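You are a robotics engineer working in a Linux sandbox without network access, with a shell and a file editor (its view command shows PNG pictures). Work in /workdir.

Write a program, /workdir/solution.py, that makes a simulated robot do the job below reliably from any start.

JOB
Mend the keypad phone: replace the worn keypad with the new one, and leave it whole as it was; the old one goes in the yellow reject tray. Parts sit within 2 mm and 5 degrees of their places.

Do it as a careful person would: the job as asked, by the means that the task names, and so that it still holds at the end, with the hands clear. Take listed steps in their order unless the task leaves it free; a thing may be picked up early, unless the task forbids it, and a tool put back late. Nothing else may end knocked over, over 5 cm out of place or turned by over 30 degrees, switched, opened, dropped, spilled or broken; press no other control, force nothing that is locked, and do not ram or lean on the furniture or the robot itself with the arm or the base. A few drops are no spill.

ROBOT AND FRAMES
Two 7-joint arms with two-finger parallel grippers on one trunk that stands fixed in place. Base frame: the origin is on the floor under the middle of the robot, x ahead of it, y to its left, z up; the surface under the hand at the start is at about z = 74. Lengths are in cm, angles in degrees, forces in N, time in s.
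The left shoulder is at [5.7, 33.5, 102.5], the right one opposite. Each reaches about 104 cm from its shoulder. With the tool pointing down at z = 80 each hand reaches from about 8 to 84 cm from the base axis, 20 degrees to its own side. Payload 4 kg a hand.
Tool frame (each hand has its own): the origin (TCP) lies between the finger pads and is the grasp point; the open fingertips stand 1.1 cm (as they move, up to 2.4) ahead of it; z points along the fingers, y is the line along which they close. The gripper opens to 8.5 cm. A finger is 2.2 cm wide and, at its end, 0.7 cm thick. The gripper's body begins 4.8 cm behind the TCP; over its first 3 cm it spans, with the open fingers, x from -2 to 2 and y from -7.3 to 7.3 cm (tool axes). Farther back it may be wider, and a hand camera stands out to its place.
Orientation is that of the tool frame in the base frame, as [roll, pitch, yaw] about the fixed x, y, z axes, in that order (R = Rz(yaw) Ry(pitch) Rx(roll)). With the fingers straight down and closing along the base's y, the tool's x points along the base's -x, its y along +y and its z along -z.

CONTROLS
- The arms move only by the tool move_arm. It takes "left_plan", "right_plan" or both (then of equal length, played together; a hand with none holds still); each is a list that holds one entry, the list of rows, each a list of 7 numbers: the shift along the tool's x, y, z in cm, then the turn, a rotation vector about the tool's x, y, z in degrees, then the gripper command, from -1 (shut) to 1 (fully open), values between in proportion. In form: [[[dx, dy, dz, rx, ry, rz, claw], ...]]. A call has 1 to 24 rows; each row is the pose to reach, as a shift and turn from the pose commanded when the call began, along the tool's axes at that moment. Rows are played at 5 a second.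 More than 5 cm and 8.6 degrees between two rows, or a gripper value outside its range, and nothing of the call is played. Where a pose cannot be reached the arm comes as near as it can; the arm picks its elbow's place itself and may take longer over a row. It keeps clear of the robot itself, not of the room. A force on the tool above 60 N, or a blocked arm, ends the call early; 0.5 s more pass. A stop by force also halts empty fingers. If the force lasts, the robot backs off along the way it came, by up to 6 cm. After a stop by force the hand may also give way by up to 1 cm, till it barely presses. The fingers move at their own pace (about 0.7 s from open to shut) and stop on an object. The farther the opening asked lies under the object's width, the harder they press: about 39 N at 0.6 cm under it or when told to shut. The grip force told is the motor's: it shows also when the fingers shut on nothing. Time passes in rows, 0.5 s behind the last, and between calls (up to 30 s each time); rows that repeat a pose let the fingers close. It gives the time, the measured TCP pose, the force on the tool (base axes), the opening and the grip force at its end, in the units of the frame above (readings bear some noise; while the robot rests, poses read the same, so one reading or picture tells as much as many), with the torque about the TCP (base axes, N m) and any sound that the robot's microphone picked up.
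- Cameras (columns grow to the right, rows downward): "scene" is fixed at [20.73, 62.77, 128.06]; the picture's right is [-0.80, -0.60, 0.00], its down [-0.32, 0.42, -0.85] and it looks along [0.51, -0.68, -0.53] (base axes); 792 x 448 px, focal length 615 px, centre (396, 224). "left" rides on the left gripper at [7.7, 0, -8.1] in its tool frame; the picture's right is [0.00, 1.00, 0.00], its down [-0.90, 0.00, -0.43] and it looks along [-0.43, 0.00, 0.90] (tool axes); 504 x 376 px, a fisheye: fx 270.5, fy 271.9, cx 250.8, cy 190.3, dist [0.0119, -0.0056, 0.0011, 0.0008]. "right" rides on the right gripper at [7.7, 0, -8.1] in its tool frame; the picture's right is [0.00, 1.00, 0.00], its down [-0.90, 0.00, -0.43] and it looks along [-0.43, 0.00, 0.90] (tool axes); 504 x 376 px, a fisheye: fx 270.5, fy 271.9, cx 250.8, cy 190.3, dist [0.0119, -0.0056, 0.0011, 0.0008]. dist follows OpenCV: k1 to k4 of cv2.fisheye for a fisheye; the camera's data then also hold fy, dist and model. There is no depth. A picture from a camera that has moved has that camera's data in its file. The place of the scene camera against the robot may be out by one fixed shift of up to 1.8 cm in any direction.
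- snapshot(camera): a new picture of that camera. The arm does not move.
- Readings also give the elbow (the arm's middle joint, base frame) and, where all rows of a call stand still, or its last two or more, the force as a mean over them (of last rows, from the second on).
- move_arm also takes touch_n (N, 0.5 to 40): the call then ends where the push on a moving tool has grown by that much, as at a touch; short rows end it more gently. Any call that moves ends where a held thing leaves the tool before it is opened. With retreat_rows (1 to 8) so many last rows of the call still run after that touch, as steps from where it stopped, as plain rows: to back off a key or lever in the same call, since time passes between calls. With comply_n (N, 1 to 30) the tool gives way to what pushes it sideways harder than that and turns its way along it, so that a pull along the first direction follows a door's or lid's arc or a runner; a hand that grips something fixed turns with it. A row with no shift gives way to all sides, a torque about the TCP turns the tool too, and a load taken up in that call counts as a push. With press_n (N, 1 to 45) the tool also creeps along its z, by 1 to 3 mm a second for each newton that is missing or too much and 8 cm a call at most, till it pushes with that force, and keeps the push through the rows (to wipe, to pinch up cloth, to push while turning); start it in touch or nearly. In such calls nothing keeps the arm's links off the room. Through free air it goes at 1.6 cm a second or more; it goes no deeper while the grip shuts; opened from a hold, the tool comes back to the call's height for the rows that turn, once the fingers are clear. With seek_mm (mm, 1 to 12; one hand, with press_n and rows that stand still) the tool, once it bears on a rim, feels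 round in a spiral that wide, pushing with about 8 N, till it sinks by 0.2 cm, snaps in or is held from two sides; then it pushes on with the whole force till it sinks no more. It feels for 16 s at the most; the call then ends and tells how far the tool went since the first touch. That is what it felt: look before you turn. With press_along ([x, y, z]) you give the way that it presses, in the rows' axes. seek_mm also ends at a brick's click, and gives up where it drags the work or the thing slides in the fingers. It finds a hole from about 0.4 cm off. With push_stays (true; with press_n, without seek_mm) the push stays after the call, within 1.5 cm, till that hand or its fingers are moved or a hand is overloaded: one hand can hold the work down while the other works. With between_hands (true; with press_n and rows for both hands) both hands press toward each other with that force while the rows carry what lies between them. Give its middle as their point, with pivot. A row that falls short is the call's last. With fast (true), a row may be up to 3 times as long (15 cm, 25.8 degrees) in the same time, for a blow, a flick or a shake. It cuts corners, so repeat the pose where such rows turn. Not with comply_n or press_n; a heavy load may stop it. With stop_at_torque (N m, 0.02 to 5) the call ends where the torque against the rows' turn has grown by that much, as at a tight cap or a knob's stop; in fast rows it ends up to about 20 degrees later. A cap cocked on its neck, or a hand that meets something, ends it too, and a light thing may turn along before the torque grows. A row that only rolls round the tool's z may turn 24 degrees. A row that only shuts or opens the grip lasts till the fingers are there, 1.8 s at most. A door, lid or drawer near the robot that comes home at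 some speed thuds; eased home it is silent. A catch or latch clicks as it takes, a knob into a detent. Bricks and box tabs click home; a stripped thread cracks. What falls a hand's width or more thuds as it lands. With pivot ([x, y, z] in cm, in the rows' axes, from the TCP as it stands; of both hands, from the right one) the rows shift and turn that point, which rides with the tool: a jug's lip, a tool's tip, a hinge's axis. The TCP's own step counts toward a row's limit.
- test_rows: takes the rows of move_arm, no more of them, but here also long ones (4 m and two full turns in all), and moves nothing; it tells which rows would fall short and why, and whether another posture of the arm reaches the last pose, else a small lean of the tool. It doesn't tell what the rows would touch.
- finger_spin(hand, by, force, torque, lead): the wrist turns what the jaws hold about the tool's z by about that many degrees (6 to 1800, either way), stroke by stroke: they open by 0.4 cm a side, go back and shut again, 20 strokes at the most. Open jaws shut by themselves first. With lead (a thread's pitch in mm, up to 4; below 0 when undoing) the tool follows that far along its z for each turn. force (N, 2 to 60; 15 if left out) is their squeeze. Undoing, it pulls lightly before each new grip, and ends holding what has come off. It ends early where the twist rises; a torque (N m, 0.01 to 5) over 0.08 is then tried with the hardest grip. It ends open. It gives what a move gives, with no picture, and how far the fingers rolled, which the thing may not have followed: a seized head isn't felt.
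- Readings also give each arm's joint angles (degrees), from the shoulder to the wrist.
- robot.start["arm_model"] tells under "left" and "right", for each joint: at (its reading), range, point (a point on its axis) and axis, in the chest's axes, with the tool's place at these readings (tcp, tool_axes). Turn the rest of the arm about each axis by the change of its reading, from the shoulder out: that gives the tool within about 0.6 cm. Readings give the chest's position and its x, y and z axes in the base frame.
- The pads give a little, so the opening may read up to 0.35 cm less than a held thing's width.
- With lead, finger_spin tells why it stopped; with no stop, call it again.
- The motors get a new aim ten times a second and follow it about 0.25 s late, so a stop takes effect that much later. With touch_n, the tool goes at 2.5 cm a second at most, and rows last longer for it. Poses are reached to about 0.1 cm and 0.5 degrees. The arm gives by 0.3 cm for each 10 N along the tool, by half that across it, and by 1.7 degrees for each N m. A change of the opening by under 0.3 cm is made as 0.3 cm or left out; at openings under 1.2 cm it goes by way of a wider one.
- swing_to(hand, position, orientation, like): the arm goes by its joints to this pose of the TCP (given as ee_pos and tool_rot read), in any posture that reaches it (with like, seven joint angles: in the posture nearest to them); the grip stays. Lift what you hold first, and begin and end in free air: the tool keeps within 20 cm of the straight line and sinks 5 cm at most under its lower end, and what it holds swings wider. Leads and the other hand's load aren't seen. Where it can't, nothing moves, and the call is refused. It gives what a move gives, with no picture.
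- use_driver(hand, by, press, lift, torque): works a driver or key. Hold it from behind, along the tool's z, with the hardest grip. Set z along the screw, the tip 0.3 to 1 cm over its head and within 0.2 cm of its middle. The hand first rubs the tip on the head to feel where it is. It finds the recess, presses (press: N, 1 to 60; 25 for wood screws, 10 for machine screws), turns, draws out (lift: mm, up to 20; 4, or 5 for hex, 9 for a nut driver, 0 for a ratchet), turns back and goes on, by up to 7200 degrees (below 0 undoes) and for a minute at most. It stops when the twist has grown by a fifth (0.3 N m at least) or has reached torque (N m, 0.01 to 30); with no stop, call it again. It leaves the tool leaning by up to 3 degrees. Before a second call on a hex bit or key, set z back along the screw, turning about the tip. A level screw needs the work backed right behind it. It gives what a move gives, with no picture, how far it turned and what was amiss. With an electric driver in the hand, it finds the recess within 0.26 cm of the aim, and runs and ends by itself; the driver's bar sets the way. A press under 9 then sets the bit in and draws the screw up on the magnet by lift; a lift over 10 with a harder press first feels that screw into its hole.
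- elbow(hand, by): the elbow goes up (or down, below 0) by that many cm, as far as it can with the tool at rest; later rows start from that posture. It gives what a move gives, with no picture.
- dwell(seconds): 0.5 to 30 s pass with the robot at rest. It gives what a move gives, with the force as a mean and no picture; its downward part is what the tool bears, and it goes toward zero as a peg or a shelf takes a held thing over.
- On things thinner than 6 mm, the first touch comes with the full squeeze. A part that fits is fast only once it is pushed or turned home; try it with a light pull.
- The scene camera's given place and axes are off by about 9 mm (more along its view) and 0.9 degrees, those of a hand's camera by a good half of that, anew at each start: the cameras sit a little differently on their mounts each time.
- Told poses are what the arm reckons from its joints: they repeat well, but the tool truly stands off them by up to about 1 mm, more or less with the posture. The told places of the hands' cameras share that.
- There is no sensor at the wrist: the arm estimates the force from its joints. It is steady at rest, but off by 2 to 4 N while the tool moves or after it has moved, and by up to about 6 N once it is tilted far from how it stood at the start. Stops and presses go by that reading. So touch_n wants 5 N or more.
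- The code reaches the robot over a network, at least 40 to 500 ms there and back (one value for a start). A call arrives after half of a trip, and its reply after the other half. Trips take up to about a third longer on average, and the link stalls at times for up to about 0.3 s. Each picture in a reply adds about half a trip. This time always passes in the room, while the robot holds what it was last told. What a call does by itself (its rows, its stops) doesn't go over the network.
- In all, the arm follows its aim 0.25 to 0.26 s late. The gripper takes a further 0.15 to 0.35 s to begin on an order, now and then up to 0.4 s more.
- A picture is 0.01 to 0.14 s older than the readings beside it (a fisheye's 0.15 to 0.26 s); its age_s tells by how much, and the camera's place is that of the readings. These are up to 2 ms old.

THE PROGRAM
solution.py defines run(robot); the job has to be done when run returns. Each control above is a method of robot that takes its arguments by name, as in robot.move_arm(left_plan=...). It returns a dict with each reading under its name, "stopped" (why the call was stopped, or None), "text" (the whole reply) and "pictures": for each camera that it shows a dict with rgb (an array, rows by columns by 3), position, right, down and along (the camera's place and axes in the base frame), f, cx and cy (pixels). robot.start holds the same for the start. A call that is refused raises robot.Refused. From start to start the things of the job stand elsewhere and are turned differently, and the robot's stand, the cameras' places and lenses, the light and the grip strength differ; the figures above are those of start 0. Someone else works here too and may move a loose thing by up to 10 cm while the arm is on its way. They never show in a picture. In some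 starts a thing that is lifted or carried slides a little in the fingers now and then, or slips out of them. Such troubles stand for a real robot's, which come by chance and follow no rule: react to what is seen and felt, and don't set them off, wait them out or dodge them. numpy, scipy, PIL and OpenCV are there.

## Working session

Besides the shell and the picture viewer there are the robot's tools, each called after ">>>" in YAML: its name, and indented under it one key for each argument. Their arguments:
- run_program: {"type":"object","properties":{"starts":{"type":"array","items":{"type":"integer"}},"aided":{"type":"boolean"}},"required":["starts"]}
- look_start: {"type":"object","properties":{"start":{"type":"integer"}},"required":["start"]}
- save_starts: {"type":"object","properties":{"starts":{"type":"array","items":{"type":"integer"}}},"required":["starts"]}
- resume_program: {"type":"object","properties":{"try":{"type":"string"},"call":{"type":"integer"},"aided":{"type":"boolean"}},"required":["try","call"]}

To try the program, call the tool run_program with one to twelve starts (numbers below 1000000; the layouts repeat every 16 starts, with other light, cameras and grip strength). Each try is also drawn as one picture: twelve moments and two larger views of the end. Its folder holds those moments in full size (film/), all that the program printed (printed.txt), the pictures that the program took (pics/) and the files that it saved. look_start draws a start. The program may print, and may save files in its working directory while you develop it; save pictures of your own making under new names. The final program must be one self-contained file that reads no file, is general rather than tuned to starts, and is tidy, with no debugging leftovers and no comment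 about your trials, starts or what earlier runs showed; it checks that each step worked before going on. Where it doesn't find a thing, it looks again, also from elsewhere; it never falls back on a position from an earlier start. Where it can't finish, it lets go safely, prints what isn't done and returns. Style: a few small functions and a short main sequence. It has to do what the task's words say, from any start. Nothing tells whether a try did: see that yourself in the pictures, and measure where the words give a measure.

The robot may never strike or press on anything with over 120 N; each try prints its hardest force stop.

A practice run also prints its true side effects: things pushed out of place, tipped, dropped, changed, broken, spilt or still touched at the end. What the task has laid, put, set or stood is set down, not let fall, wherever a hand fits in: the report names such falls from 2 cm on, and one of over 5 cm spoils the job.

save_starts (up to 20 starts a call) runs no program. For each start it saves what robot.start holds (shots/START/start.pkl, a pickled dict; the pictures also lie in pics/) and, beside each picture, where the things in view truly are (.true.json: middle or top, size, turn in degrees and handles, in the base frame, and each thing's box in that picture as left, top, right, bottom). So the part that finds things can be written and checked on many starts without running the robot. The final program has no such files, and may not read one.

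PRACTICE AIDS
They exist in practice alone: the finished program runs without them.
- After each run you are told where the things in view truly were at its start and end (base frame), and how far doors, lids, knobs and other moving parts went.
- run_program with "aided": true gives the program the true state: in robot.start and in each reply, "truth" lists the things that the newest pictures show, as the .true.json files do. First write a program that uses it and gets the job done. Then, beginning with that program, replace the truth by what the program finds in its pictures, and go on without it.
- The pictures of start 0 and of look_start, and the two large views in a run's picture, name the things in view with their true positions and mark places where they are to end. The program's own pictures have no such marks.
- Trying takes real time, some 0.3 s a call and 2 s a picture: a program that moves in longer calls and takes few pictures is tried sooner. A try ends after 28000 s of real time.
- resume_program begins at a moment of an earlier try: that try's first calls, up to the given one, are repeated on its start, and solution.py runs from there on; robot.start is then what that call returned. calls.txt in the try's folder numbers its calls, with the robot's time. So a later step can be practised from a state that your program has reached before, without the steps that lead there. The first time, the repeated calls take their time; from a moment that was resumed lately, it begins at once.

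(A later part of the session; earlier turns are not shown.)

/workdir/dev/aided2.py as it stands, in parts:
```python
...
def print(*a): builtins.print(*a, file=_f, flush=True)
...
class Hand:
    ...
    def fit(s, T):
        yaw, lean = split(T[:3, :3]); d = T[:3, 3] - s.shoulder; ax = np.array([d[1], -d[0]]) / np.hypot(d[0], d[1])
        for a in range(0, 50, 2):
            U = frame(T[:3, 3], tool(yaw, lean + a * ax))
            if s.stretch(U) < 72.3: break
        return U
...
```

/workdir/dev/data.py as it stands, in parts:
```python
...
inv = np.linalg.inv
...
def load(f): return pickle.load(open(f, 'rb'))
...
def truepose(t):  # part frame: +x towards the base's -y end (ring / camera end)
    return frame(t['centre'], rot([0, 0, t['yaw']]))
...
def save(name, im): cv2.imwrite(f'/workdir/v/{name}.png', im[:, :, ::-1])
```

Create /workdir/dev/core.py:
```python
"""Replaces the keypad of a phone that lies face down in a vice.

Things are found by fitting edge models of them to the pictures of a hand camera.
Lengths are in cm, angles in degrees, and poses are 4 x 4 matrices. A thing's own frame
has its origin in its middle, x towards the phone's camera end and z up.
"""
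from itertools import product

import cv2
import numpy as np
from numpy.linalg import inv, norm
from scipy.spatial.transform import Rotation


class Setback(Exception):
    """A step went wrong and has to be begun again."""


class Stuck(Exception):
    """The job cannot be finished."""


# ---------------------------------------------------------------- geometry

UP = np.array([0., 0., 1.])


def rot(vector):
    return Rotation.from_rotvec(vector, degrees=True).as_matrix()


def rotvec(T):
    return Rotation.from_matrix(T[:3, :3]).as_rotvec(degrees=True)


def pose(position, rotation=np.eye(3)):
    T = np.eye(4)
    T[:3, :3], T[:3, 3] = rotation, position
    return T


def nudged(T, step):
    """T shifted by step[:3] and turned by step[3:], in its own axes."""
    return T @ pose(step[:3], rot(step[3:]))


def raised(T, height):
    return pose(height * UP) @ T


def apply(T, points):
    return points @ T[:3, :3].T + T[:3, 3]


def unit(vector):
    return vector / (norm(vector, axis=-1, keepdims=True) + 1e-9)


def angle(a, b):
    return np.degrees(np.arccos(np.clip(unit(a) @ unit(b), -1, 1)))


def heading(direction):
    return np.degrees(np.arctan2(direction[1], direction[0]))


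def levelled(T):
    return pose(T[:3, 3], rot(heading(T[:, 0]) * UP))


def pointing(towards, lean=(0, 0, 0)):
    """The tool pointing down with its camera on the side of a heading, then leaned by a rotation vector."""
    return rot(lean) @ rot(towards * UP) @ np.diag([1, -1, -1])


def solve(residuals, damping, scale):
    """Robust Gauss-Newton: the parameters, from zero, that make the residuals small."""
    x = np.zeros(len(damping))
    for _ in range(3):
        r = residuals(x)
        slope = np.stack([residuals(x + 1e-3 * e) - r for e in np.eye(len(x))], 1) / 1e-3
        weighted = slope.T / (1 + (r / scale) ** 2)
        x = x - np.linalg.solve(weighted @ slope + np.diag(damping), weighted @ r + damping * x)
    return x


# ---------------------------------------------------------------- the things

CELL = .15  # size of a pixel in flattened pictures
BLACK, WHITE, GREY, SLATE = (.1, .1, .12), (.9, .9, .9), (.6, .6, .63), (.45, .45, .48)
RED, MAROON, GREEN, BLUE = (.7, .12, .1), (.3, .05, .05), (.12, .5, .27), (.25, .4, .8)
GOLD, YELLOW, BROWN = (.8, .65, .15), (.85, .65, .15), (.65, .5, .23)


def grid(half, cell, split=1):
    counts = (2 * np.round(np.divide(half, cell * split)).astype(int) + 1) * split
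    return np.stack(np.meshgrid(*[(np.arange(n) - (n - 1) / 2) * cell for n in counts]), -1)


def slopes(image):
    """Strength of the edges across and down an image, from 0 to 1."""
    image = cv2.GaussianBlur(np.sqrt(np.maximum(image, 0)), (0, 0), .7)
    return np.dstack([np.tanh(2.5 * cv2.sqrt(cv2.transform(cv2.Sobel(image, -1, *way) ** 2, np.ones((1, 3)))))
                      for way in ((1, 0), (0, 1))])


def rim(kind, a, b):
    """Points round a disc or box of these half sizes, and the outward normals there."""
    if kind == 'disc':
        t = np.linspace(0, 2 * np.pi, max(8, int(15 * (a + b))), endpoint=False)
        normals = np.c_[np.cos(t), np.sin(t)]
        return normals * (a, b), normals
    u, v = [np.linspace(-1, 1, 2 * max(2, int(7 * h)) + 1)[1::2] * max(.9 * h - .05, h / 2) for h in (a, b)]
    points = [np.c_[u, 0 * u + b], np.c_[u, 0 * u - b], np.c_[0 * v + a, v], np.c_[0 * v - a, v]]
    return np.vstack(points), np.repeat([(0, 1), (0, -1), (1, 0), (-1, 0)], [len(p) for p in points], 0)


class Thing:
    """What a thing looks like from above, and how it is held and seated.

    shapes: rows of (kind, x, y, half x, half y, z, wall height, colour), the body first;
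            the edges of a 'patch' are not measured
    seat:   where its middle belongs, in the vice's frame
    depth:  how far below its middle the fingertips may reach while it is seated
    tint:   how far its colour may seem off, as an angle
    soft:   whether the grip squeezes it visibly
    """

    def __init__(self, name, height, shapes, seat=(0, 0, 0), depth=0., tint=28, soft=False):
        self.name, self.shapes, self.seat = name, shapes, pose(seat)
        self.depth, self.tint, self.soft = depth, tint, soft
        self.half, self.top, self.colour = np.array(shapes[0][3:5]), shapes[0][5], np.array(shapes[0][7])
        self.corners = np.array(list(product((1, -1), repeat=3))) * [*self.half, height / 2]
        edges = np.vstack([self.edges_of(k) for k, shape in enumerate(shapes) if shape[0] != 'patch'])
        self.points, self.normals, self.contrast, self.wall, self.owner = np.hsplit(edges, [3, 6, 9, 10])
        drawing = np.nan_to_num(self.paint(grid(self.half + .45, CELL / 3, 3)), nan=.35).astype(np.float32)
        self.template = slopes(cv2.resize(drawing, None, fx=1 / 3, fy=1 / 3, interpolation=cv2.INTER_AREA))
        self.mean_colour = np.nanmean(self.paint(grid(self.half, .1)), (0, 1))

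    def paint(self, xy):
        """The colours at these points; NaN beside the thing."""
        colours = np.full((*xy.shape[:-1], 3), np.nan)
        for kind, x, y, a, b, _, _, colour in self.shapes:
            offset = np.abs(xy - (x, y)) / (a, b)
            colours[(norm(offset, axis=-1) if kind == 'disc' else offset.max(-1)) <= 1] = colour
        return colours

    def edges_of(self, index):
        kind, x, y, a, b, z, wall, colour = self.shapes[index]
        points, normals = rim(kind, a, b)
        points, one = points + (x, y), np.ones(len(points))
        inner, outer = self.paint(points - .03 * normals), self.paint(points + .03 * normals)
        rows = np.c_[points, z * one, normals, 0 * one, unit(outer - inner), wall * one, index * one]
        return rows[np.all(inner == colour, 1) & np.any(inner != outer, 1)]

    def outline(self, eye):
        """The edge points as seen from a place: the foot of each wall that faces it, else the top."""
        facing = np.sum((eye - self.points) * self.normals, 1, keepdims=True) > 0
        return self.points - facing * self.wall * UP

    def bottom(self, T):
        return apply(T, self.corners)[:, 2].min()


def keypad(name, colour):
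    keys = [('disc', -1.81 + .747 * i, y, .157, .157, .4, 0, BLACK) for i in range(4) for y in (-1.138, 0, 1.138)]
    ring = [('disc', 1.53, 0, .565, .636, .4, 0, BLACK), ('disc', 1.53, 0, .413, .486, .4, 0, colour)]
    return Thing(name, .8, [('box', 0, 0, 2.3, 2, .39, .35, colour), *ring, *keys],
                 seat=(-2.875, 0, -.81), depth=.03, tint=11, soft=True)


NEW_KEYPAD, WORN_KEYPAD = keypad('new keypad', WHITE), keypad('worn keypad', BROWN)
SHELL = Thing('back shell', 1.6, depth=.6, shapes=[
    ('box', 0, 0, 5.575, 2.394, .73, 1.6, RED),
    ('box', 4.475, -1.1, .575, .55, .805, 0, BLACK), ('disc', 4.475, -1.1, .24, .24, .805, 0, BLUE),
    *[('box', 2.161 + .3235 * i, .393, .07, .605, .8, 0, MAROON) for i in range(5)]])
BATTERY = Thing('battery', .55, seat=(-1.4, 0, .28), depth=.16, shapes=[
    ('box', 0, 0, 2.65, 1.7, .265, .54, GREY), ('box', 2.385, 0, .265, 1.71, .275, 0, BLACK),
    *[('box', 2.415, y, .176, .164, .275, 0, GOLD) for y in (-.508, 0, .508)],
    ('patch', -.85, .85, 1.3, .17, .275, 0, SLATE), ('patch', -.4, .15, 1.7, .12, .275, 0, SLATE)])
BOARD = Thing('circuit board', .8, depth=.33, shapes=[
    ('box', 0, 0, 5.2, 2, 0, .33, GREEN), ('box', -1.695, 0, 1.314, 1.215, 0, 0, GREY),
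    ('patch', 2.9, .4, .8, .8, .3, 0, WHITE), ('disc', 2.895, .4, .678, .678, .34, 0, BLACK),
    ('box', 4.49, -.995, .4, .4, .375, .34, BLACK),
    ('patch', 1.35, 0, .12, 1.9, .2, 0, BLACK), ('patch', -4.2, 0, .12, 1.9, .2, 0, BLACK)])
TRAY = Thing('reject tray', 2.2, [('box', 0, 0, 4.45, 3.97, 1.05, 2.1, YELLOW)], tint=14)
VICE = Thing('vice', 1.6, [  # its origin is the middle of the phone that it holds
    ('box', 0, 0, 7.97, 3.97, -1.336, 1.35, GREY),
    *[('box', x, 0, 1.21, 3.217, -.894, .31, BLACK) for x in (5.2, -5.2)],
    ('patch', 0, 0, 5.55, 2.45, -.8, 0, BLACK)])

BENCH = np.array([60., 0., 74.])  # the work surface in front of the robot
LEVELS = (.6, 2.2, 3.8)           # heights above it at which things are sought
CLEAR = BENCH[2] + 4.7            # nothing on it stands higher than this


# ---------------------------------------------------------------- seeing

FREE, FLAT = np.full(6, .01), np.array([.01, .01, .01, 1e4, 1e4, .01])  # damping of a fit's six motions


class View:
    """A picture of a hand's fisheye camera."""

    def __init__(self, picture, tool, mount, opening):
        self.lens, self.tool, self.mount, self.opening = picture, tool, mount, opening
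        self.image = picture['rgb'].astype(np.float32) / 255

    def project(self, points, T):
        lens, ahead = self.lens, apply(inv(self.tool @ self.mount) @ T, points)
        off_axis = np.arctan2(norm(ahead[..., :2], axis=-1, keepdims=True), ahead[..., 2:])
        radius = off_axis * np.polyval([*lens['dist'][::-1], 1], off_axis ** 2)
        return unit(ahead[..., :2]) * radius * (lens['f'], lens['fy']) + (lens['cx'], lens['cy'])

    def sample(self, pixels):
        return cv2.remap(self.image, pixels.astype(np.float32), None, cv2.INTER_CUBIC, borderMode=cv2.BORDER_REPLICATE)

    def flatten(self, T, half):
        """The xy plane of T as if seen straight from above."""
        xy = grid(half, CELL / 2, 2)
        image = self.sample(self.project(np.dstack([xy, 0 * xy[..., 0]]), T))
        return cv2.resize(image, None, fx=.5, fy=.5, interpolation=cv2.INTER_AREA)

    def edges(self, thing, T, reach):
        """The picture's edges within so many pixels of the thing's: its points, their pixels, normals and numbers."""
        points = thing.outline((inv(T) @ self.tool @ self.mount)[:3, 3])
        pixels = self.project(points, T)
        along = unit(self.project(points + .01 * np.cross(UP, thing.normals), T) - pixels)
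        across, steps = along[:, ::-1] * (-1, 1), np.arange(-reach - 1, reach + 1.01, .25)
        lines = pixels[:, None] + steps[:, None] * across[:, None]
        profile = sum(self.sample(lines + k * along[:, None]) for k in (-1, 0, 1)) / 3
        change, steps = profile[:, 6:] - profile[:, :-6], steps[4:-4]
        expected = np.einsum('ijk,ik->ij', change, thing.contrast)
        strength = np.where(np.isnan(expected), norm(change, axis=2), expected)
        before, here, after = strength[:, :-2], strength[:, 1:-1], strength[:, 2:]
        peaks = (here >= before) * (here > after) * here * np.exp(-(steps / reach) ** 2)
        best = np.arange(len(points)), peaks.argmax(1)
        offset = steps[best[1]] + (before - after)[best] / np.minimum((before - 2 * here + after)[best], -1e-6) / 8
        x, y, _ = np.abs(apply(inv(self.tool) @ T, points)).T
        good = ((x > 1.45) | (np.abs(y - self.opening / 2) > .2)) & (peaks[best] > 0)
        good &= np.all((pixels > 3) & (pixels < np.array(self.image.shape[1::-1]) - 4), 1)
        good &= here[best] > .015 + .06 * profile.mean((1, 2))
        return points[good], (pixels + offset[:, None] * across)[good], across[good], np.flatnonzero(good)

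    def misfit(self, edges, T):
        points, pixels, normals, _ = edges
        return np.sum((self.project(points, T) - pixels) * normals, 1)


def refine(view, thing, T, reaches, damping):
    """Pulls a pose onto the picture's edges. Returns the share of the thing's edges that then agree, and the pose."""
    for reach in reaches:
        edges = view.edges(thing, T, reach)
        T = nudged(T, solve(lambda x: view.misfit(edges, nudged(T, x)), damping, reach / 5))
    agrees = np.zeros(len(thing.points))
    agrees[edges[3]] = np.abs(view.misfit(edges, T)) < .7
    by_shape = np.mean([agrees[thing.owner[:, 0] == k].mean() for k in np.unique(thing.owner)])
    return (by_shape + agrees.mean()) / 2, T


def matches(view, thing, plane, radius, turns):
    """For each turn in a plane, how well the thing's template matches at best, and the pose there."""
    image = view.flatten(plane @ pose(thing.top * UP), [radius + norm(thing.half) + 1] * 2)
    size, margin = np.array(thing.template.shape[1::-1]), int(radius / CELL)
    for turn in turns:
        R = rot(turn * UP)[:2, :2]
        warp = np.c_[R, (len(image) - 1) / 2 - R @ (size // 2 + margin)]
        turned = cv2.warpAffine(image, warp, size + 2 * margin, flags=cv2.INTER_LINEAR | cv2.WARP_INVERSE_MAP)
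        colour = cv2.blur(turned, size - 8)[size[1] // 2:-(size[1] // 2), size[0] // 2:-(size[0] // 2)]
        likeness = cv2.matchTemplate(slopes(turned), thing.template, cv2.TM_CCOEFF_NORMED)
        _, score, _, at = cv2.minMaxLoc(likeness - angle(colour, thing.mean_colour) / 80)
        yield score, nudged(plane, [*R @ np.subtract(at, margin) * CELL, 0, 0, 0, turn])


def colour_error(view, thing, T):
    xy = grid(thing.half - .3, .2)
    seen = view.sample(view.project(np.dstack([xy, 0 * xy[..., 0] + thing.top]), T))
    return angle(np.median(seen[np.all(thing.paint(xy) == thing.colour, -1)], 0) + .01, thing.colour)


def best_matches(view, thing, planes, radius, turns=range(0, 360, 6)):
    found = [match for plane in planes for match in matches(view, thing, plane, radius, turns)]
    return [T for _, T in sorted(found, key=lambda match: -match[0])[:6]]


def confirm(view, thing, guesses):
    """The best fit from these guesses, or None. A fit tilts only where the edges clearly call for it."""
    fits = []
    for guess in guesses:
        share, flat = refine(view, thing, guess, (8, 5, 3, 2, 2), FLAT)
        fits.append((share, flat))
        if thing not in (TRAY, VICE):
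            share, free = refine(view, thing, flat, (5, 3, 2, 2), FREE)
            fits.append((share - .04, free))
    fits = [(share, T) for share, T in fits
            if share > .6 and -1 < thing.bottom(T) - BENCH[2] < 7 and colour_error(view, thing, T) < thing.tint]
    return max(fits, key=lambda fit: fit[0])[1] if fits else None


def find(view, thing, around, radius):
    """The pose of a thing that lies, or else leans, within a radius of a point; None if it is not seen."""
    guesses = best_matches(view, thing, [pose([*around[:2], BENCH[2] + z]) for z in LEVELS], radius)
    found = confirm(view, thing, guesses)
    if found is None and thing not in (TRAY, VICE):
        tilts = [rot(turn * UP) @ rot([tilt, 0, 0]) for tilt in (22, 50) for turn in range(0, 360, 45)]
        planes = [pose(T[:3, 3], R) for T in guesses[:2] for R in tilts]
        found = confirm(view, thing, best_matches(view, thing, planes, 3))
    return found


def track(view, thing, T):
    """The pose of a thing that is expected close to T; None if it is not there."""
    return confirm(view, thing, [T, *best_matches(view, thing, [T], 2, range(-15, 16, 5))[:2]])


# ---------------------------------------------------------------- moving

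OPEN = 8.5     # the gripper's widest opening
REACH = 72.8   # from the shoulder to the wrist
WRIST = 31     # from the wrist to the TCP


def fingertips(opening):
    """How far the fingertips stand ahead of the TCP; they swing forward as they close."""
    return np.sqrt(5.749 ** 2 - (opening / 2 - .55) ** 2) - 3.3


class Hand:
    """An arm with its camera. seen: where it last saw each thing; part and hold: what it holds, and how."""

    def __init__(self, robot, side):
        self.robot, self.side, self.sign, self.reply = robot, side, 1 if side == 'left' else -1, robot.start
        self.shoulder = np.add(robot.start['chest position'], robot.start['arm_model'][side]['point'][1])
        camera = robot.start['pictures'][side]
        axes = np.transpose([camera['right'], camera['down'], camera['along']])
        self.mount = inv(self.pose) @ pose(camera['position'], axes)
        self.opening, self.seen, self.part, self.hold = OPEN, {}, None, None

    @property
    def pose(self):
        rotation = Rotation.from_euler('xyz', self.reply[self.side + '_tool_rot'], degrees=True)
        return pose(self.reply[self.side + '_ee_pos'], rotation.as_matrix())

    @property
    def width(self):
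        return self.reply[self.side + '_gripper_width']

    def stretch(self, T):
        return norm(T[:3, 3] - WRIST * T[:3, 2] - self.shoulder)

    def wound(self, towards):
        """A heading as the wrist has to wind to it, so that no turn passes its stop."""
        return (towards + 30 * self.sign + 180) % 360 - 180 - 30 * self.sign

    def can_face(self, towards):
        return -190 < self.sign * self.wound(towards) < 125

    def attitude(self, T):
        """The heading and lean that make up the orientation of T."""
        lean = unit(np.cross(T[:3, 2], UP)) * angle(T[:3, 2], -UP)
        return np.array([self.wound(heading(rot(-lean) @ T[:3, 0])), *lean])

    def over(self, point, towards, ahead=0.):
        """A tool pose with a point so far ahead of the TCP, leaning outwards no more than the reach demands."""
        axis = unit(np.cross(point - self.shoulder, UP))
        poses = [pose(point, pointing(towards, lean * axis)) @ pose(-ahead * UP) for lean in range(0, 52, 2)]
        return next((T for T in poses if self.stretch(raised(T, 4)) < REACH), poses[-1])

    def play(self, poses, **options):
        steps = [inv(self.pose) @ T for T in poses]
        rows = [[*step[:3, 3].tolist(), *rotvec(step).tolist(), 2 * self.opening / OPEN - 1] for step in steps]
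        self.reply = self.robot.move_arm(**{self.side + '_plan': [rows]}, **options)
        if self.part and ('left the tool' in (self.reply['stopped'] or '') or self.width < self.opening + .3):
            part, self.part = self.part, None
            self.seen[part] = levelled(self.pose @ self.hold)
            raise Setback(f'the {part.name} slipped out')
        if self.reply['stopped'] and not options:
            raise Setback(self.reply['stopped'])

    def move(self, goal, step=3., **options):
        """Goes straight to a pose."""
        a, b = [np.r_[T[:3, 3], self.attitude(T)] for T in (self.pose, goal)]
        count = int(max(norm((b - a)[:3]) / step, (abs(b - a)[3] + norm((b - a)[4:])) / 8)) + 1
        way = [pose(p[:3], pointing(p[3], p[4:])) for p in np.linspace(a, b, count + 1)[1:]]
        for first in range(0, count, 22):
            rows = way[first:first + 22]
            self.play(rows + rows[-1:], **options)
            if self.reply['stopped']:
                break

    def cleared(self, T):
        """T, raised where need be so that the fingers and their load pass over everything."""
        lowest = self.part.bottom(T @ self.hold) if self.part else T[2, 3] - 3.5
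        return raised(T, max(0, CLEAR - lowest))

    def travel(self, goal):
        """Rises clear, then goes to a pose, or as near above it as is clear."""
        for T in (self.cleared(self.pose), self.cleared(goal)):
            if np.abs(T - self.pose).max() > .05:
                self.move(T)

    def touch_down(self, goal, start=.7):
        """Sinks gently onto a pose from so far above it. Returns how far above it something was touched."""
        self.move(raised(goal, start), step=.4, touch_n=8)
        if not self.reply['stopped']:
            self.move(raised(goal, -.3), step=.08, touch_n=6)
        return self.pose[2, 3] - goal[2, 3]

    def grip(self, opening):
        self.opening = opening
        self.play([self.pose] * 3)

    def release(self):
        part, self.part = self.part, None
        self.seen[part] = levelled(self.pose @ self.hold)
        self.grip(self.width + .8)

    def look(self):
        picture, mount = self.robot.snapshot(camera=self.side)['pictures'][self.side], self.mount
        return View(picture, self.pose, mount, self.width)

    def look_from(self, point, towards):
        self.opening = OPEN
        self.travel(self.over(point, towards if self.can_face(towards) else towards + 180))
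        return self.look()

    def go_home(self):
        """Out of the way at its own side, with the elbow up and the wrist unwound."""
        self.reply = self.robot.swing_to(hand=self.side, position=[42, 42 * self.sign, 102],
                                         orientation=[180, 0, 180], like=[-10, 30, -45, 80, 20, 80, 145])


# ---------------------------------------------------------------- finding things

LOOKOUTS = ((-4, 0, 180), (-4, 14, 180), (-4, -14, 180), (-18, 0, 180), (-6, 6, -90), (-6, -6, 90))  # x, y, heading


def search(hand, thing, around, lookouts=LOOKOUTS):
    """Looks for a thing from high above, from one place after another."""
    for x, y, towards in lookouts:
        point = np.array([around[0] + x, around[1] + y, BENCH[2] + 21])
        found = find(hand.look_from(point, towards), thing, point, 22)
        if found is not None:
            return found
    raise Stuck(f'the {thing.name} is nowhere to be seen')


def locate(hand, thing):
    """Measures a thing from close by, after searching for it if it is not where it was last seen."""
    for attempt, turn in enumerate((0, 0, 180, 30, 90, -30, 0, 150)):
        guess = hand.seen[thing]
        view = hand.look_from(guess[:3, 3] + 5 * UP, heading(guess[:, 0]) + turn)
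        found = find(view, thing, guess[:3, 3], 10)
        if found is not None and norm((found - guess)[:3, 3]) < 3:
            hand.seen[thing] = found
            return found
        if found is None:
            found = search(hand, thing, guess[:3, 3], np.roll(LOOKOUTS, -attempt, 0))
        hand.seen[thing] = found
    raise Stuck(f'the {thing.name} cannot be made out from close by')


def touch_phone(hand, phone):
    """Sets the shut fingertips on the back of the phone, and returns their height there."""
    hand.opening = 0
    tool = hand.over(phone[:3, 3] + SHELL.corners[0, 2] * UP, heading(phone[:, 0]), fingertips(0))
    hand.travel(tool)
    hand.touch_down(raised(tool, -1), start=2.5)
    if not hand.reply['stopped']:
        raise Stuck('the phone is not felt where it is seen')
    return apply(hand.pose, np.array([[x, 0, fingertips(0) - .05] for x in (1.1, -1.1)]))[:, 2].min()


def calibrate(hand):
    """Finds the phone, and the camera's true place on the hand, from views all round and one touch."""
    phone = levelled(locate(hand, SHELL))
    sightings = []
    for turn in (-165, -75, 15, 105):
        view = hand.look_from(phone[:3, 3] + 6 * UP, hand.sign * turn)
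        found = track(view, SHELL, phone)
        if found is not None:
            sightings.append((view, view.edges(SHELL, found, 2)))
    if len(sightings) < 3:
        raise Stuck('the phone cannot be made out from all sides')
    views = [view for view, _ in sightings]

    def misfits(x):
        for view in views:
            view.mount = nudged(hand.mount, x[:6])
        return np.concatenate([view.misfit(edges, nudged(phone, x[6:])) for view, edges in sightings])

    phone = levelled(phone)
    phone[2, 3] = touch_phone(hand, phone) - SHELL.corners[0, 2]
    for scale, reach in ((100, 4), (1, 3), (.6, 2), (.4, 2)):
        x = solve(misfits, np.r_[np.ones(6), .01, .01, 1e8, 1e8, 1e8, .01], scale)
        misfits(x)
        hand.mount, phone = views[0].mount, nudged(phone, x[6:])
        sightings = [(view, view.edges(thing, phone, reach)) for view in views for thing in (SHELL, VICE)]
    hand.seen.update({thing: phone @ thing.seat for thing in (VICE, SHELL, BATTERY, BOARD, WORN_KEYPAD)})


# ---------------------------------------------------------------- handling parts

GRIPS = ((0, 0), (180, 0), (90, 0), (270, 0), (0, .5), (0, -.5), (180, .5), (180, -.5))  # turn, shift along the part
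SPOTS = ((-14, 13), (-14, -13), (-14, 0), (-23, 0), (-23, 13), (-23, -13))              # from the phone


def seat_of(hand, part):
    return hand.seen[VICE] @ part.seat


def suits_seat(hand, part, hold, slack=0.):
    """Whether a part held like this can be brought onto its seat."""
    tool = seat_of(hand, part) @ inv(hold)
    return (abs(hold[1, 1]) > .99 and angle(tool[:3, 2], -UP) < 11 + 5 * slack
            and hand.stretch(raised(tool, 3)) < REACH + slack)


def grasps(hand, part, goal):
    """The ways to take a part where it was last seen, as (tool pose, width), the best first."""
    place, options = hand.seen[part], []
    for rank, (turn, shift) in enumerate(GRIPS):
        width = 2 * part.half[0 if turn % 180 else 1]
        frame = nudged(place, [shift * part.half[0], 0, 0, 0, 0, turn])
        forward = unit(np.cross(frame[:3, 1], UP))
        upright = np.c_[forward, -frame[:3, 1], np.cross(frame[:3, 1], forward)]
        leans = []
        for lean in range(-40, 41, 2):
            tips = frame[:3, 3] + (min(.15, abs(lean) / 52) - part.depth) * UP
            tool = pose(tips, upright @ rot([0, lean, 0])) @ pose(-fingertips(width) * UP)
            if hand.stretch(raised(tool, 4)) < REACH:
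                unsuited = goal is VICE and not suits_seat(hand, part, inv(tool) @ place)
                leans.append((angle(tool[:3, 2], -UP) + 3 * rank + 20 * unsuited, tool, width))
        if leans and width < OPEN - 2 and hand.can_face(heading(forward)):
            options.append(min(leans, key=lambda option: option[0]))
    return [option[1:] for option in sorted(options, key=lambda option: option[0])]


def pick(hand, part, goal):
    for tool, width in grasps(hand, part, goal):
        hand.opening = width + .8
        hand.travel(tool @ pose(-2 * UP))
        hand.move(tool @ pose(-1.2 * UP), step=.5, touch_n=8)
        if not hand.reply['stopped']:
            hand.move(tool, step=.3, touch_n=8)
        if hand.pose[2, 3] - tool[2, 3] < .3:
            hand.grip(width - 1)
            if abs(hand.width - width) > .4:
                hand.grip(width + 1)
                raise Setback(f'the fingers missed the {part.name}')
            hand.part, hand.hold, hand.span = part, inv(hand.pose) @ hand.seen[part], width
            hand.hold[1, 3] = 0
            hand.move(raised(hand.pose, 1.2), step=.3)
            return
    raise Setback(f'the fingers cannot get at the {part.name}')


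def check_hold(hand):
    """Measures how the part lies in the fingers now. Returns whether it could be made out."""
    view = hand.look()
    if hand.part.soft:
        view.mount = np.diag([1, 1 / (hand.width / hand.span + .004), 1, 1]) @ view.mount
    found = track(view, hand.part, hand.pose @ hand.hold)
    if found is not None:
        hand.hold = inv(hand.pose) @ found
    return found is not None


def put_down(hand, point, towards):
    """Lowers the held part onto a point, as level as the reach allows. Returns whether it got down there."""
    def tool():
        level = hand.over(point, towards)
        if angle(level[:3, 2], -UP) < 1:
            level = level @ pose([0, 0, 0], rot([0, np.clip(np.degrees(np.arcsin(-hand.hold[0, 2])), -20, 20), 0]))
        part = level @ hand.hold
        return pose(point - [*part[:2, 3], hand.part.bottom(part)]) @ level

    hand.travel(tool())
    check_hold(hand)
    return hand.touch_down(tool()) < .4


def set_aside(hand):
    phone = hand.seen[VICE]
    others = [T[:2, 3] for thing, T in hand.seen.items() if thing is not hand.part]
    towards = heading(phone[:, 0]) - heading((hand.hold[:, 0] * (1, -1, 1, 1)))
    for spot in phone[:2, 3] + np.array(SPOTS) * (1, hand.sign):
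        if min(norm(others - spot, axis=1)) > 8.5 and put_down(hand, np.r_[spot, BENCH[2]], towards):
            return hand.release()
    raise Stuck(f'there is no room to put the {hand.part.name} down')


def discard(hand):
    """Lays the held part in the tray. Returns False if the tray is no longer in sight."""
    point = hand.seen[TRAY][:3, 3]
    outwards = unit((point - hand.shoulder) * (1, 1, 0))
    hand.travel(hand.over(point - 5 * outwards + 3 * UP, heading(outwards)))
    tray = find(hand.look(), TRAY, point, 10)
    if tray is None:
        return False
    hand.seen[TRAY] = tray
    if not put_down(hand, tray[:3, 3] - .7 * UP, heading(tray[:3, 3] - hand.shoulder)):
        return False
    hand.release()
    return True


def insert(hand):
    """Sets the held part on its seat. Returns False if it is not held well for that."""
    part, seat = hand.part, seat_of(hand, hand.part)
    if not suits_seat(hand, part, hand.hold, .4):
        return False
    hand.travel(seat @ inv(hand.hold))
    if not (check_hold(hand) and suits_seat(hand, part, hand.hold, .4)):
        return False
    tool = seat @ inv(hand.hold)
    hand.move(raised(tool, 1.5))
    gap = hand.touch_down(tool, start=.9)
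    if gap > .17:
        hand.play([hand.pose] * 3, press_n=8, seek_mm=2)
    hand.release()
    return True


def arrived(hand, part, goal):
    """Whether a part, as last seen, is on its seat in the vice, in the tray, or (with no goal) aside."""
    place = hand.seen[part]
    if goal is VICE:
        error = inv(seat_of(hand, part)) @ place
        return norm(error[:3, 3]) < (.33 if part is SHELL else .17) and norm(rotvec(error)) < 2.5
    if goal is TRAY:
        corners = apply(inv(hand.seen[TRAY]) @ place, part.corners)
        return np.all(np.abs(corners) < TRAY.corners[0]) and angle(place[:3, 2], UP) < 10
    return part.bottom(place) < BENCH[2] + 1 and angle(place[:3, 2], UP) < 4


def let_go(hand):
    """Sets whatever is still held down where it is."""
    if hand.part:
        hand.touch_down(raised(hand.pose, BENCH[2] - hand.part.bottom(hand.pose @ hand.hold)))
        hand.release()


def transfer(hand, part, goal):
    """Takes a part to its goal, over again until it is seen to be there."""
    for _ in range(10):
        try:
            let_go(hand)
            if goal:
                locate(hand, goal)
            locate(hand, part)
            if arrived(hand, part, goal):
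                return
            pick(hand, part, goal)
            if not (goal is VICE and insert(hand) or goal is TRAY and discard(hand)):
                set_aside(hand)
        except Setback as setback:
            print(f'Starting over: {setback}.')
    raise Stuck(f'the {part.name} does not get there')


def snap_shut(hand):
    """Presses the back shell until it is heard to snap home."""
    phone = hand.seen[VICE]
    for force in (28, 40):
        touch_phone(hand, phone)
        hand.play([hand.pose] * 8, press_n=force)
        if 'snap' in hand.reply['text']:
            return
    raise Stuck('the back shell does not snap home')


def prepare(left, right):
    """Finds the phone and returns the hand that is nearer to it, ready for the work."""
    right.go_home()
    left.go_home()
    phone = search(left, SHELL, BENCH)
    hand = left if phone[1, 3] > -1 else right
    if hand is right:
        left.go_home()
    hand.seen[SHELL] = phone
    calibrate(hand)
    for thing in (NEW_KEYPAD, TRAY):
        hand.seen[thing] = search(hand, thing, phone[:3, 3])
    return hand


STEPS = [(SHELL, None), (BATTERY, None), (BOARD, None), (WORN_KEYPAD, TRAY),
         (NEW_KEYPAD, VICE), (BOARD, VICE), (BATTERY, VICE), (SHELL, VICE)]


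def run(robot):
    hands = Hand(robot, 'left'), Hand(robot, 'right')
    try:
        hand = prepare(*hands)
        for part, goal in STEPS:
            transfer(hand, part, goal)
        snap_shut(hand)
        print('The phone is mended.')
    except (Stuck, Setback, robot.Refused) as reason:
        print(f'Not done: {reason}.')
    for hand in hands:
        let_go(hand)
        hand.travel(raised(hand.pose, 8))
```

```text
New file created successfully at /workdir/dev/core.py
```

```bash
cd /workdir/dev && cat > ev7.py <<'E'
# offline: core.find on logged pictures
import sys, pickle, time, numpy as np, cv2, data
from core import *
import core
cv2.setNumThreads(1)
np.set_printoptions(precision=2, suppress=True, linewidth=200)
TH = {'back shell': SHELL, 'slim battery': BATTERY, 'circuit board': BOARD, 'worn keypad': WORN_KEYPAD, 'new keypad': NEW_KEYPAD, 'yellow reject tray': TRAY, 'phone vice': VICE}
B = pickle.load(open('bundle.pkl', 'rb')); part = int(sys.argv[1]); rng = np.random.default_rng(part); rec = []
shares = []
_ref = core.refine
def spy(*a):
    r = _ref(*a); shares.append(r); return r
core.refine = spy
for f in list(B['M'])[part::2]:
    M = B['M'][f]; L = data.load(f); c = data.truepose(L[0]['truth']['back shell'])
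    for i, e in enumerate(L):
        kind, _, n = e['tag'].partition(' '); jobs = []
        if e['side'] != L[0]['side']: continue
        if e['tag'] in ('over slim battery', 'placed back shell', 'placed new keypad', 'placed circuit board') and rng.random() < .3: jobs.append('phone vice')
        if kind in ('over', 'parked', 'lost', 'placed') and n in e['truth'] and rng.random() < (.8 if 'board' in n else .25): jobs.append(n)
        if kind == 'overview': jobs += ['back shell', 'new keypad', 'yellow reject tray']
        if e['tag'] == 'left tray': jobs += ['worn keypad', 'yellow reject tray']
        if kind in ('over', 'placed') and rng.random() < .1: jobs.append(rng.choice(list(TH)))
        v = View(e['pic'], e['tool'], M, e['w'])
        for n in jobs:
            t = e['truth'].get(n); T0 = c if n == 'phone vice' else data.truepose(t) if t else None
            t0 = time.time(); shares.clear()
            T = find(v, TH[n], e['tool'][:3, 3], 22 if kind == 'overview' else 10)
            q = next((s for s, U in shares if U is T), max(s for s, _ in shares))
            d = T[:3, 3] - T0[:3, 3] if T is not None and T0 is not None else None
            rec.append(dict(f=f[14:25], i=i, tag=e['tag'], n=n, q=q, d=d, T=T, T0=T0, own=n in e['tag'] or kind in ('overview', 'left') or 'vice' in n, dt=time.time() - t0))
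pickle.dump(rec, open(f'ev7_{part}.pkl', 'wb'))
E
cat > ev7b.py <<'E'
import pickle, numpy as np
np.set_printoptions(precision=2, suppress=True, linewidth=200)
rec = pickle.load(open('ev7_0.pkl', 'rb')) + pickle.load(open('ev7_1.pkl', 'rb'))
for n in sorted({r['n'] for r in rec}):
    R = [r for r in rec if r['n'] == n]
    ok = [r for r in R if r['d'] is not None and np.linalg.norm(r['d']) < .5]
    print(n, len(ok), 'q', np.percentile([r['q'] for r in ok], [0, 10, 50]), 'tilt', np.percentile([np.degrees(np.arccos(min(1, r['T'][2, 2]))) for r in ok], [50, 90, 100]), 'dt', np.percentile([r['dt'] for r in R], [50, 100]))
    print('   missed', [(r['f'], r['tag'], round(float(r['q']), 2)) for r in R if r['own'] and r['T'] is None])
    print('   false', [(r['f'], r['tag'], round(float(r['q']), 2), r['d']) for r in R if r['T'] is not None and not any(r is o for o in ok)])
    print('   best rejected', sorted([round(float(r['q']), 2) for r in R if not r['own'] and r['T'] is None])[-4:])
E
time (OMP_NUM_THREADS=1 python3 ev7.py 0 & OMP_NUM_THREADS=1 python3 ev7.py 1; wait); python3 ev7b.py
```

```text
back shell 34 q [0.66 0.82 0.91] tilt [0.   0.   2.33] dt [4.13 5.55]
   missed []
   false []
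   best rejected [0.2, 0.46]
circuit board 65 q [0.67 0.87 0.92] tilt [0. 0. 0.] dt [1.3  5.35]
   missed []
   false []
   best rejected [0.31, 0.48]
new keypad 30 q [0.95 0.96 0.98] tilt [0. 0. 0.] dt [4.13 4.75]
   missed []
   false [('019_start22', 'overview', 0.99, array([ 0.17,  0.28, -0.57])), ('019_start13', 'overview', 0.99, array([ 0.17,  0.19, -0.51]))]
   best rejected [0.26, 0.3, 0.31, 0.36]
phone vice 23 q [0.77 0.82 0.95] tilt [0.   0.   0.01] dt [1.55 1.84]
   missed [('016_start11', 'over new keypad', 0.13), ('019_start14', 'over slim battery', 0.28), ('019_start16', 'over slim battery', 0.24), ('019_start13', 'over slim battery', 0.25), ('019_start17', 'over new keypad', 0.15), ('019_start3/', 'over slim battery', 0.09)]
   false []
   best rejected []
slim battery 14 q [0.92 0.93 0.96] tilt [0.   2.31 4.18] dt [1.12 3.83]
   missed []
   false []
   best rejected [0.36, 0.49]
worn keypad 23 q [0.9  0.9  0.92] tilt [0. 0. 0.] dt [1.18 3.99]
   missed []
   false []
   best rejected [0.23, 0.25, 0.27, 1.0]
yellow reject tray 5 q [0.84 0.84 0.84] tilt [0. 0. 0.] dt [1.46 4.93]
   missed []
   false [('015_start0/', 'overview', 0.97, array([ 0.56, -0.56, -1.07])), ('015_start0/', 'left tray', 0.7, array([ 0.04,  0.71, -0.91])), ('016_start11', 'overview', 0.84, array([ 0.74, -0.49, -1.21])), ('016_start11', 'left tray', 0.82, array([ 0.3 ,  0.33, -0.4 ])), ('016_start4/', 'overview', 0.96, array([ 0.63, -0.66, -0.97])), ('016_start4/', 'left tray', 0.78, array([-0.02, -0.81, -1.1 ])), ('016_start7/', 'overview', 0.99, array([ 0.57, -0.52, -1.  ])), ('016_start7/', 'left tray', 0.93, array([ 0.2 ,  0.39, -0.59])), ('019_start12', 'overview', 0.89, array([ 0.65, -0.59, -1.11])), ('019_start12', 'left tray', 0.87, array([ 0.47,  0.27, -0.47])), ('019_start14',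 'overview', 0.9, array([ 0.65, -0.55, -1.03])), ('019_start16', 'overview', 0.99, array([ 0.72, -0.61, -1.14])), ('019_start16', 'left tray', 0.83, array([ 0.4 ,  0.77, -0.97])), ('019_start22', 'overview', 0.85, array([ 0.66, -0.66, -1.22])), ('019_start7/', 'overview', 0.99, array([ 0.59, -0.61, -1.08])), ('019_start7/', 'left tray', 0.94, array([ 0.21,  0.36, -0.6 ])), ('019_start9/', 'overview', 0.85, array([ 0.57, -0.45, -0.87])), ('019_start9/', 'left tray', 0.6, array([ 0.27,  0.32, -0.51])), ('015_start1/', 'overview', 0.97, array([ 0.59, -0.55, -0.91])), ('015_start1/', 'left tray', 0.84, array([ 0.23,  0.  , -0.46])), ('016_start2/', 'overview', 0.94, array([ 0.68, -0.59, -1.04])), ('016_start5/', 'overview', 0.96, array([ 0.8 , -0.56, -1.12])), ('016_start5/', 'left tray', 0.85, array([ 0.26,  0.46, -0.74])), ('019_start10', 'overview', 0.88, array([ 0.63, -0.52, -1.03])), ('019_start13', 'overview', 1.0, array([ 0.59, -0.63, -1.01])), ('019_start13', 'left tray', 0.8, array([ 0.07, -0.58, -1.11])), ('019_start15', 'overview', 0.95, array([ 0.68, -0.64, -1.01])), ('019_start15', 'left tray', 0.76, array([ 0.15,  0.29, -0.5 ])), ('019_start17', 'overview', 0.93, array([ 0.7 , -0.61, -1.16])), ('019_start3/', 'overview', 0.97, array([ 0.6 , -0.57, -1.08])), ('019_start3/', 'left tray', 0.84, array([ 0.38,  0.79, -0.98])), ('019_start8/', 'overview', 0.92, array([ 0.55, -0.64, -0.99])), ('019_start8/', 'left tray', 0.88, array([ 0.73,  0.14, -1.56]))]
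   best rejected [0.47, 0.63]
real	4m56.637s
user	8m58.663s
sys	0m4.066s
```

```bash
cd /workdir/dev && cat > cshow.py <<'E'
from core import *
def draw(view, thing, T, scale=3, box=None, reach=2):
    im = cv2.resize(view.lens['rgb'], None, fx=scale, fy=scale, interpolation=cv2.INTER_CUBIC)
    e = view.edges(thing, T, reach); uv = view.project(thing.outline((inv(T) @ view.tool @ view.mount)[:3, 3]), T)
    r = np.full(len(uv), np.nan); r[e[3]] = np.abs(view.misfit(e, T))
    for p, k in zip(uv, r):
        cv2.circle(im, tuple(int(v) for v in ((p + .5) * scale - .5) * 16), 20, (0, 255, 255) if k < .7 else (255, 0, 255) if k >= .7 else (255, 0, 0), -1, cv2.LINE_AA, 4)
    if box:
        c = np.clip(((uv.min(0) + uv.max(0)) / 2 * scale).astype(int) - np.array(box) // 2, 0, np.array(im.shape[1::-1]) - box)
        im = im[c[1]:c[1] + box[1], c[0]:c[0] + box[0]]
    return im
def mont(ims, cols):
    ims = list(ims)
    while len(ims) % cols: ims.append(0 * ims[0])
    return np.vstack([np.hstack(ims[k:k + cols]) for k in range(0, len(ims), cols)])
E
cat > /tmp/c2.py <<'E'
import sys; sys.path.insert(0,'/workdir/dev')
from cshow import *
import data, pickle
B = pickle.load(open('/workdir/dev/bundle.pkl', 'rb')); ims=[]
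for f in [k for k in B['M'] if '019_start13' in k or '019_start7' in k]:
    L = data.load(f)
    for e in L:
        if e['tag'] in ('overview','left tray','tray worn keypad'):
            t = e['truth']['yellow reject tray']; print(t)
            ims.append(draw(View(e['pic'], e['tool'], B['M'][f], e['w']), TRAY, data.truepose(t), 5 if e['tag']=='overview' else 3, (560,560)))
data.save('tray', mont(ims,3))
E
python3 /tmp/c2.py | head -3
```

```text
{'name': 'yellow reject tray', 'centre': [79.0, -22.5, 75.7], 'size': [9.0, 8.0, 2.2], 'yaw': -90.0, 'tilt': 0, 'foot_top_z': [74.6, 76.8]}
{'name': 'yellow reject tray', 'centre': [79.0, -22.5, 75.7], 'size': [9.0, 8.0, 2.2], 'yaw': -90.0, 'tilt': 0, 'foot_top_z': [74.6, 76.8]}
{'name': 'yellow reject tray', 'centre': [79.0, -22.5, 75.7], 'size': [9.0, 8.0, 2.2], 'yaw': -90.0, 'tilt': 0, 'foot_top_z': [74.6, 76.8]}
```

View /workdir/v/tray.png

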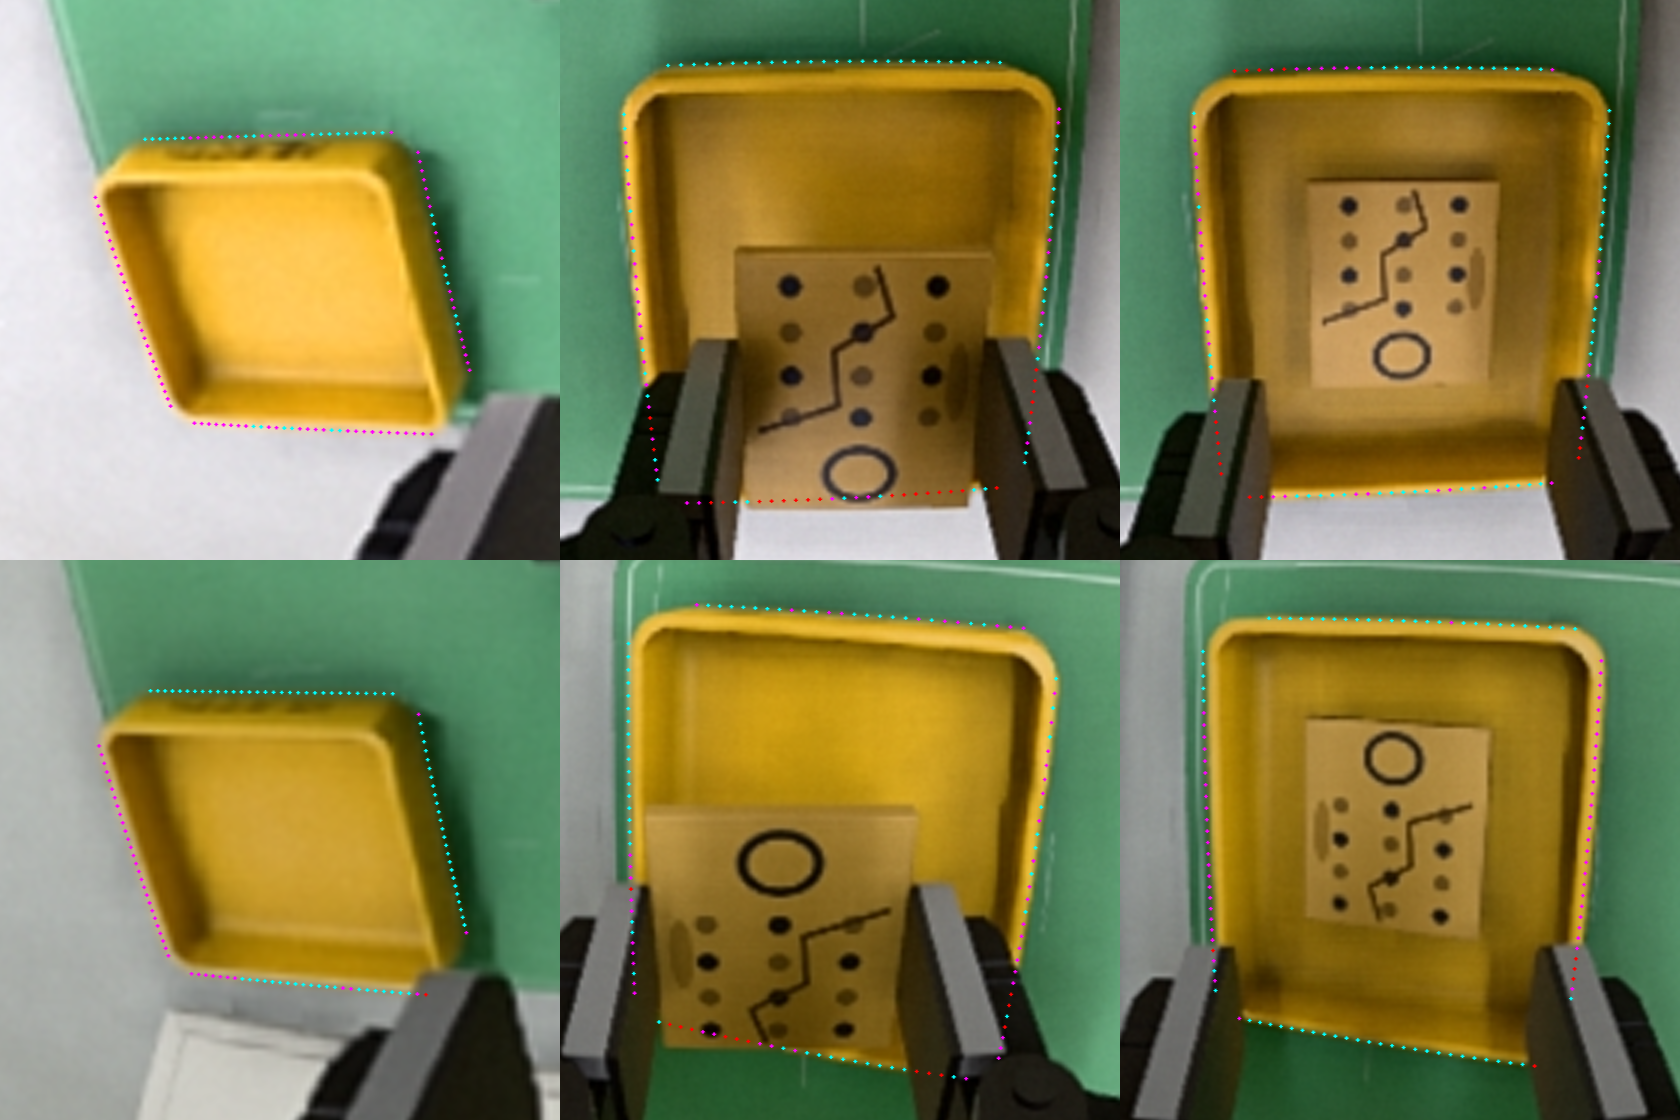

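```bash
cd /workdir/dev && cat > /tmp/c3.py <<'E'
import sys; sys.path.insert(0,'/workdir/dev')
from cshow import *
import data, pickle
np.set_printoptions(precision=2, suppress=True, linewidth=200)
B = pickle.load(open('/workdir/dev/bundle.pkl', 'rb')); obs=[]
for f in B['M']:
    L = data.load(f)
    for e in L:
        if e['tag'] in ('overview','left tray') and 'yellow reject tray' in e['truth'] and e['side']==L[0]['side']:
            obs.append((View(e['pic'], e['tool'], B['M'][f], e['w']), data.truepose(e['truth']['yellow reject tray']), e['tag']))
p = np.array([4.45,3.97,1.05,2.1])
mk = lambda p: Thing('t', 2.2, [('box',0,0,p[0],p[1],p[2],p[3],YELLOW)])
for it, reach in enumerate((5,4,3,3,3)):
    th = mk(p); E = [v.edges(th, T, reach) for v,T,_ in obs]
    def res(x):
        out=[]
        for (v,T,_),e in zip(obs,E):
            P = e[0].copy(); low = P[:,2] < p[2]-.01
            P[:,0] *= 1+x[0]/p[0]; P[:,1] *= 1+x[1]/p[1]; P[:,2] += x[2] - low*x[3]
            out.append(v.misfit((P,)+e[1:], T))
        return np.concatenate(out)
    p = p + solve(res, np.full(4,.1), 1.5); print(p)
th = mk(p)
for tag in ('overview','left tray'):
    D = np.array([[q, *(U[:3,3]-T[:3,3])] for v,T,t in obs if t==tag for q,U in [refine(v, th, T, (8,5,3,2,2), FLAT)]])
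    print(tag, D.mean(0), D.std(0), np.abs(D).max(0), D.min(0))
E
python3 /tmp/c3.py
```

```text
[4.48 4.   0.88 1.65]
[4.49 4.01 0.83 1.58]
[4.49 4.01 0.83 1.58]
[4.49 4.01 0.83 1.58]
[4.49 4.01 0.83 1.58]
overview [ 0.81  1.41 -1.56 -1.97] [0.14 0.98 1.11 1.28] [0.97 2.62 2.78 3.39] [ 0.55  0.1  -2.78 -3.39]
left tray [0.82 0.   0.02 0.08] [0.11 0.05 0.04 0.07] [0.92 0.08 0.09 0.17] [ 0.44 -0.08 -0.06 -0.08]
```

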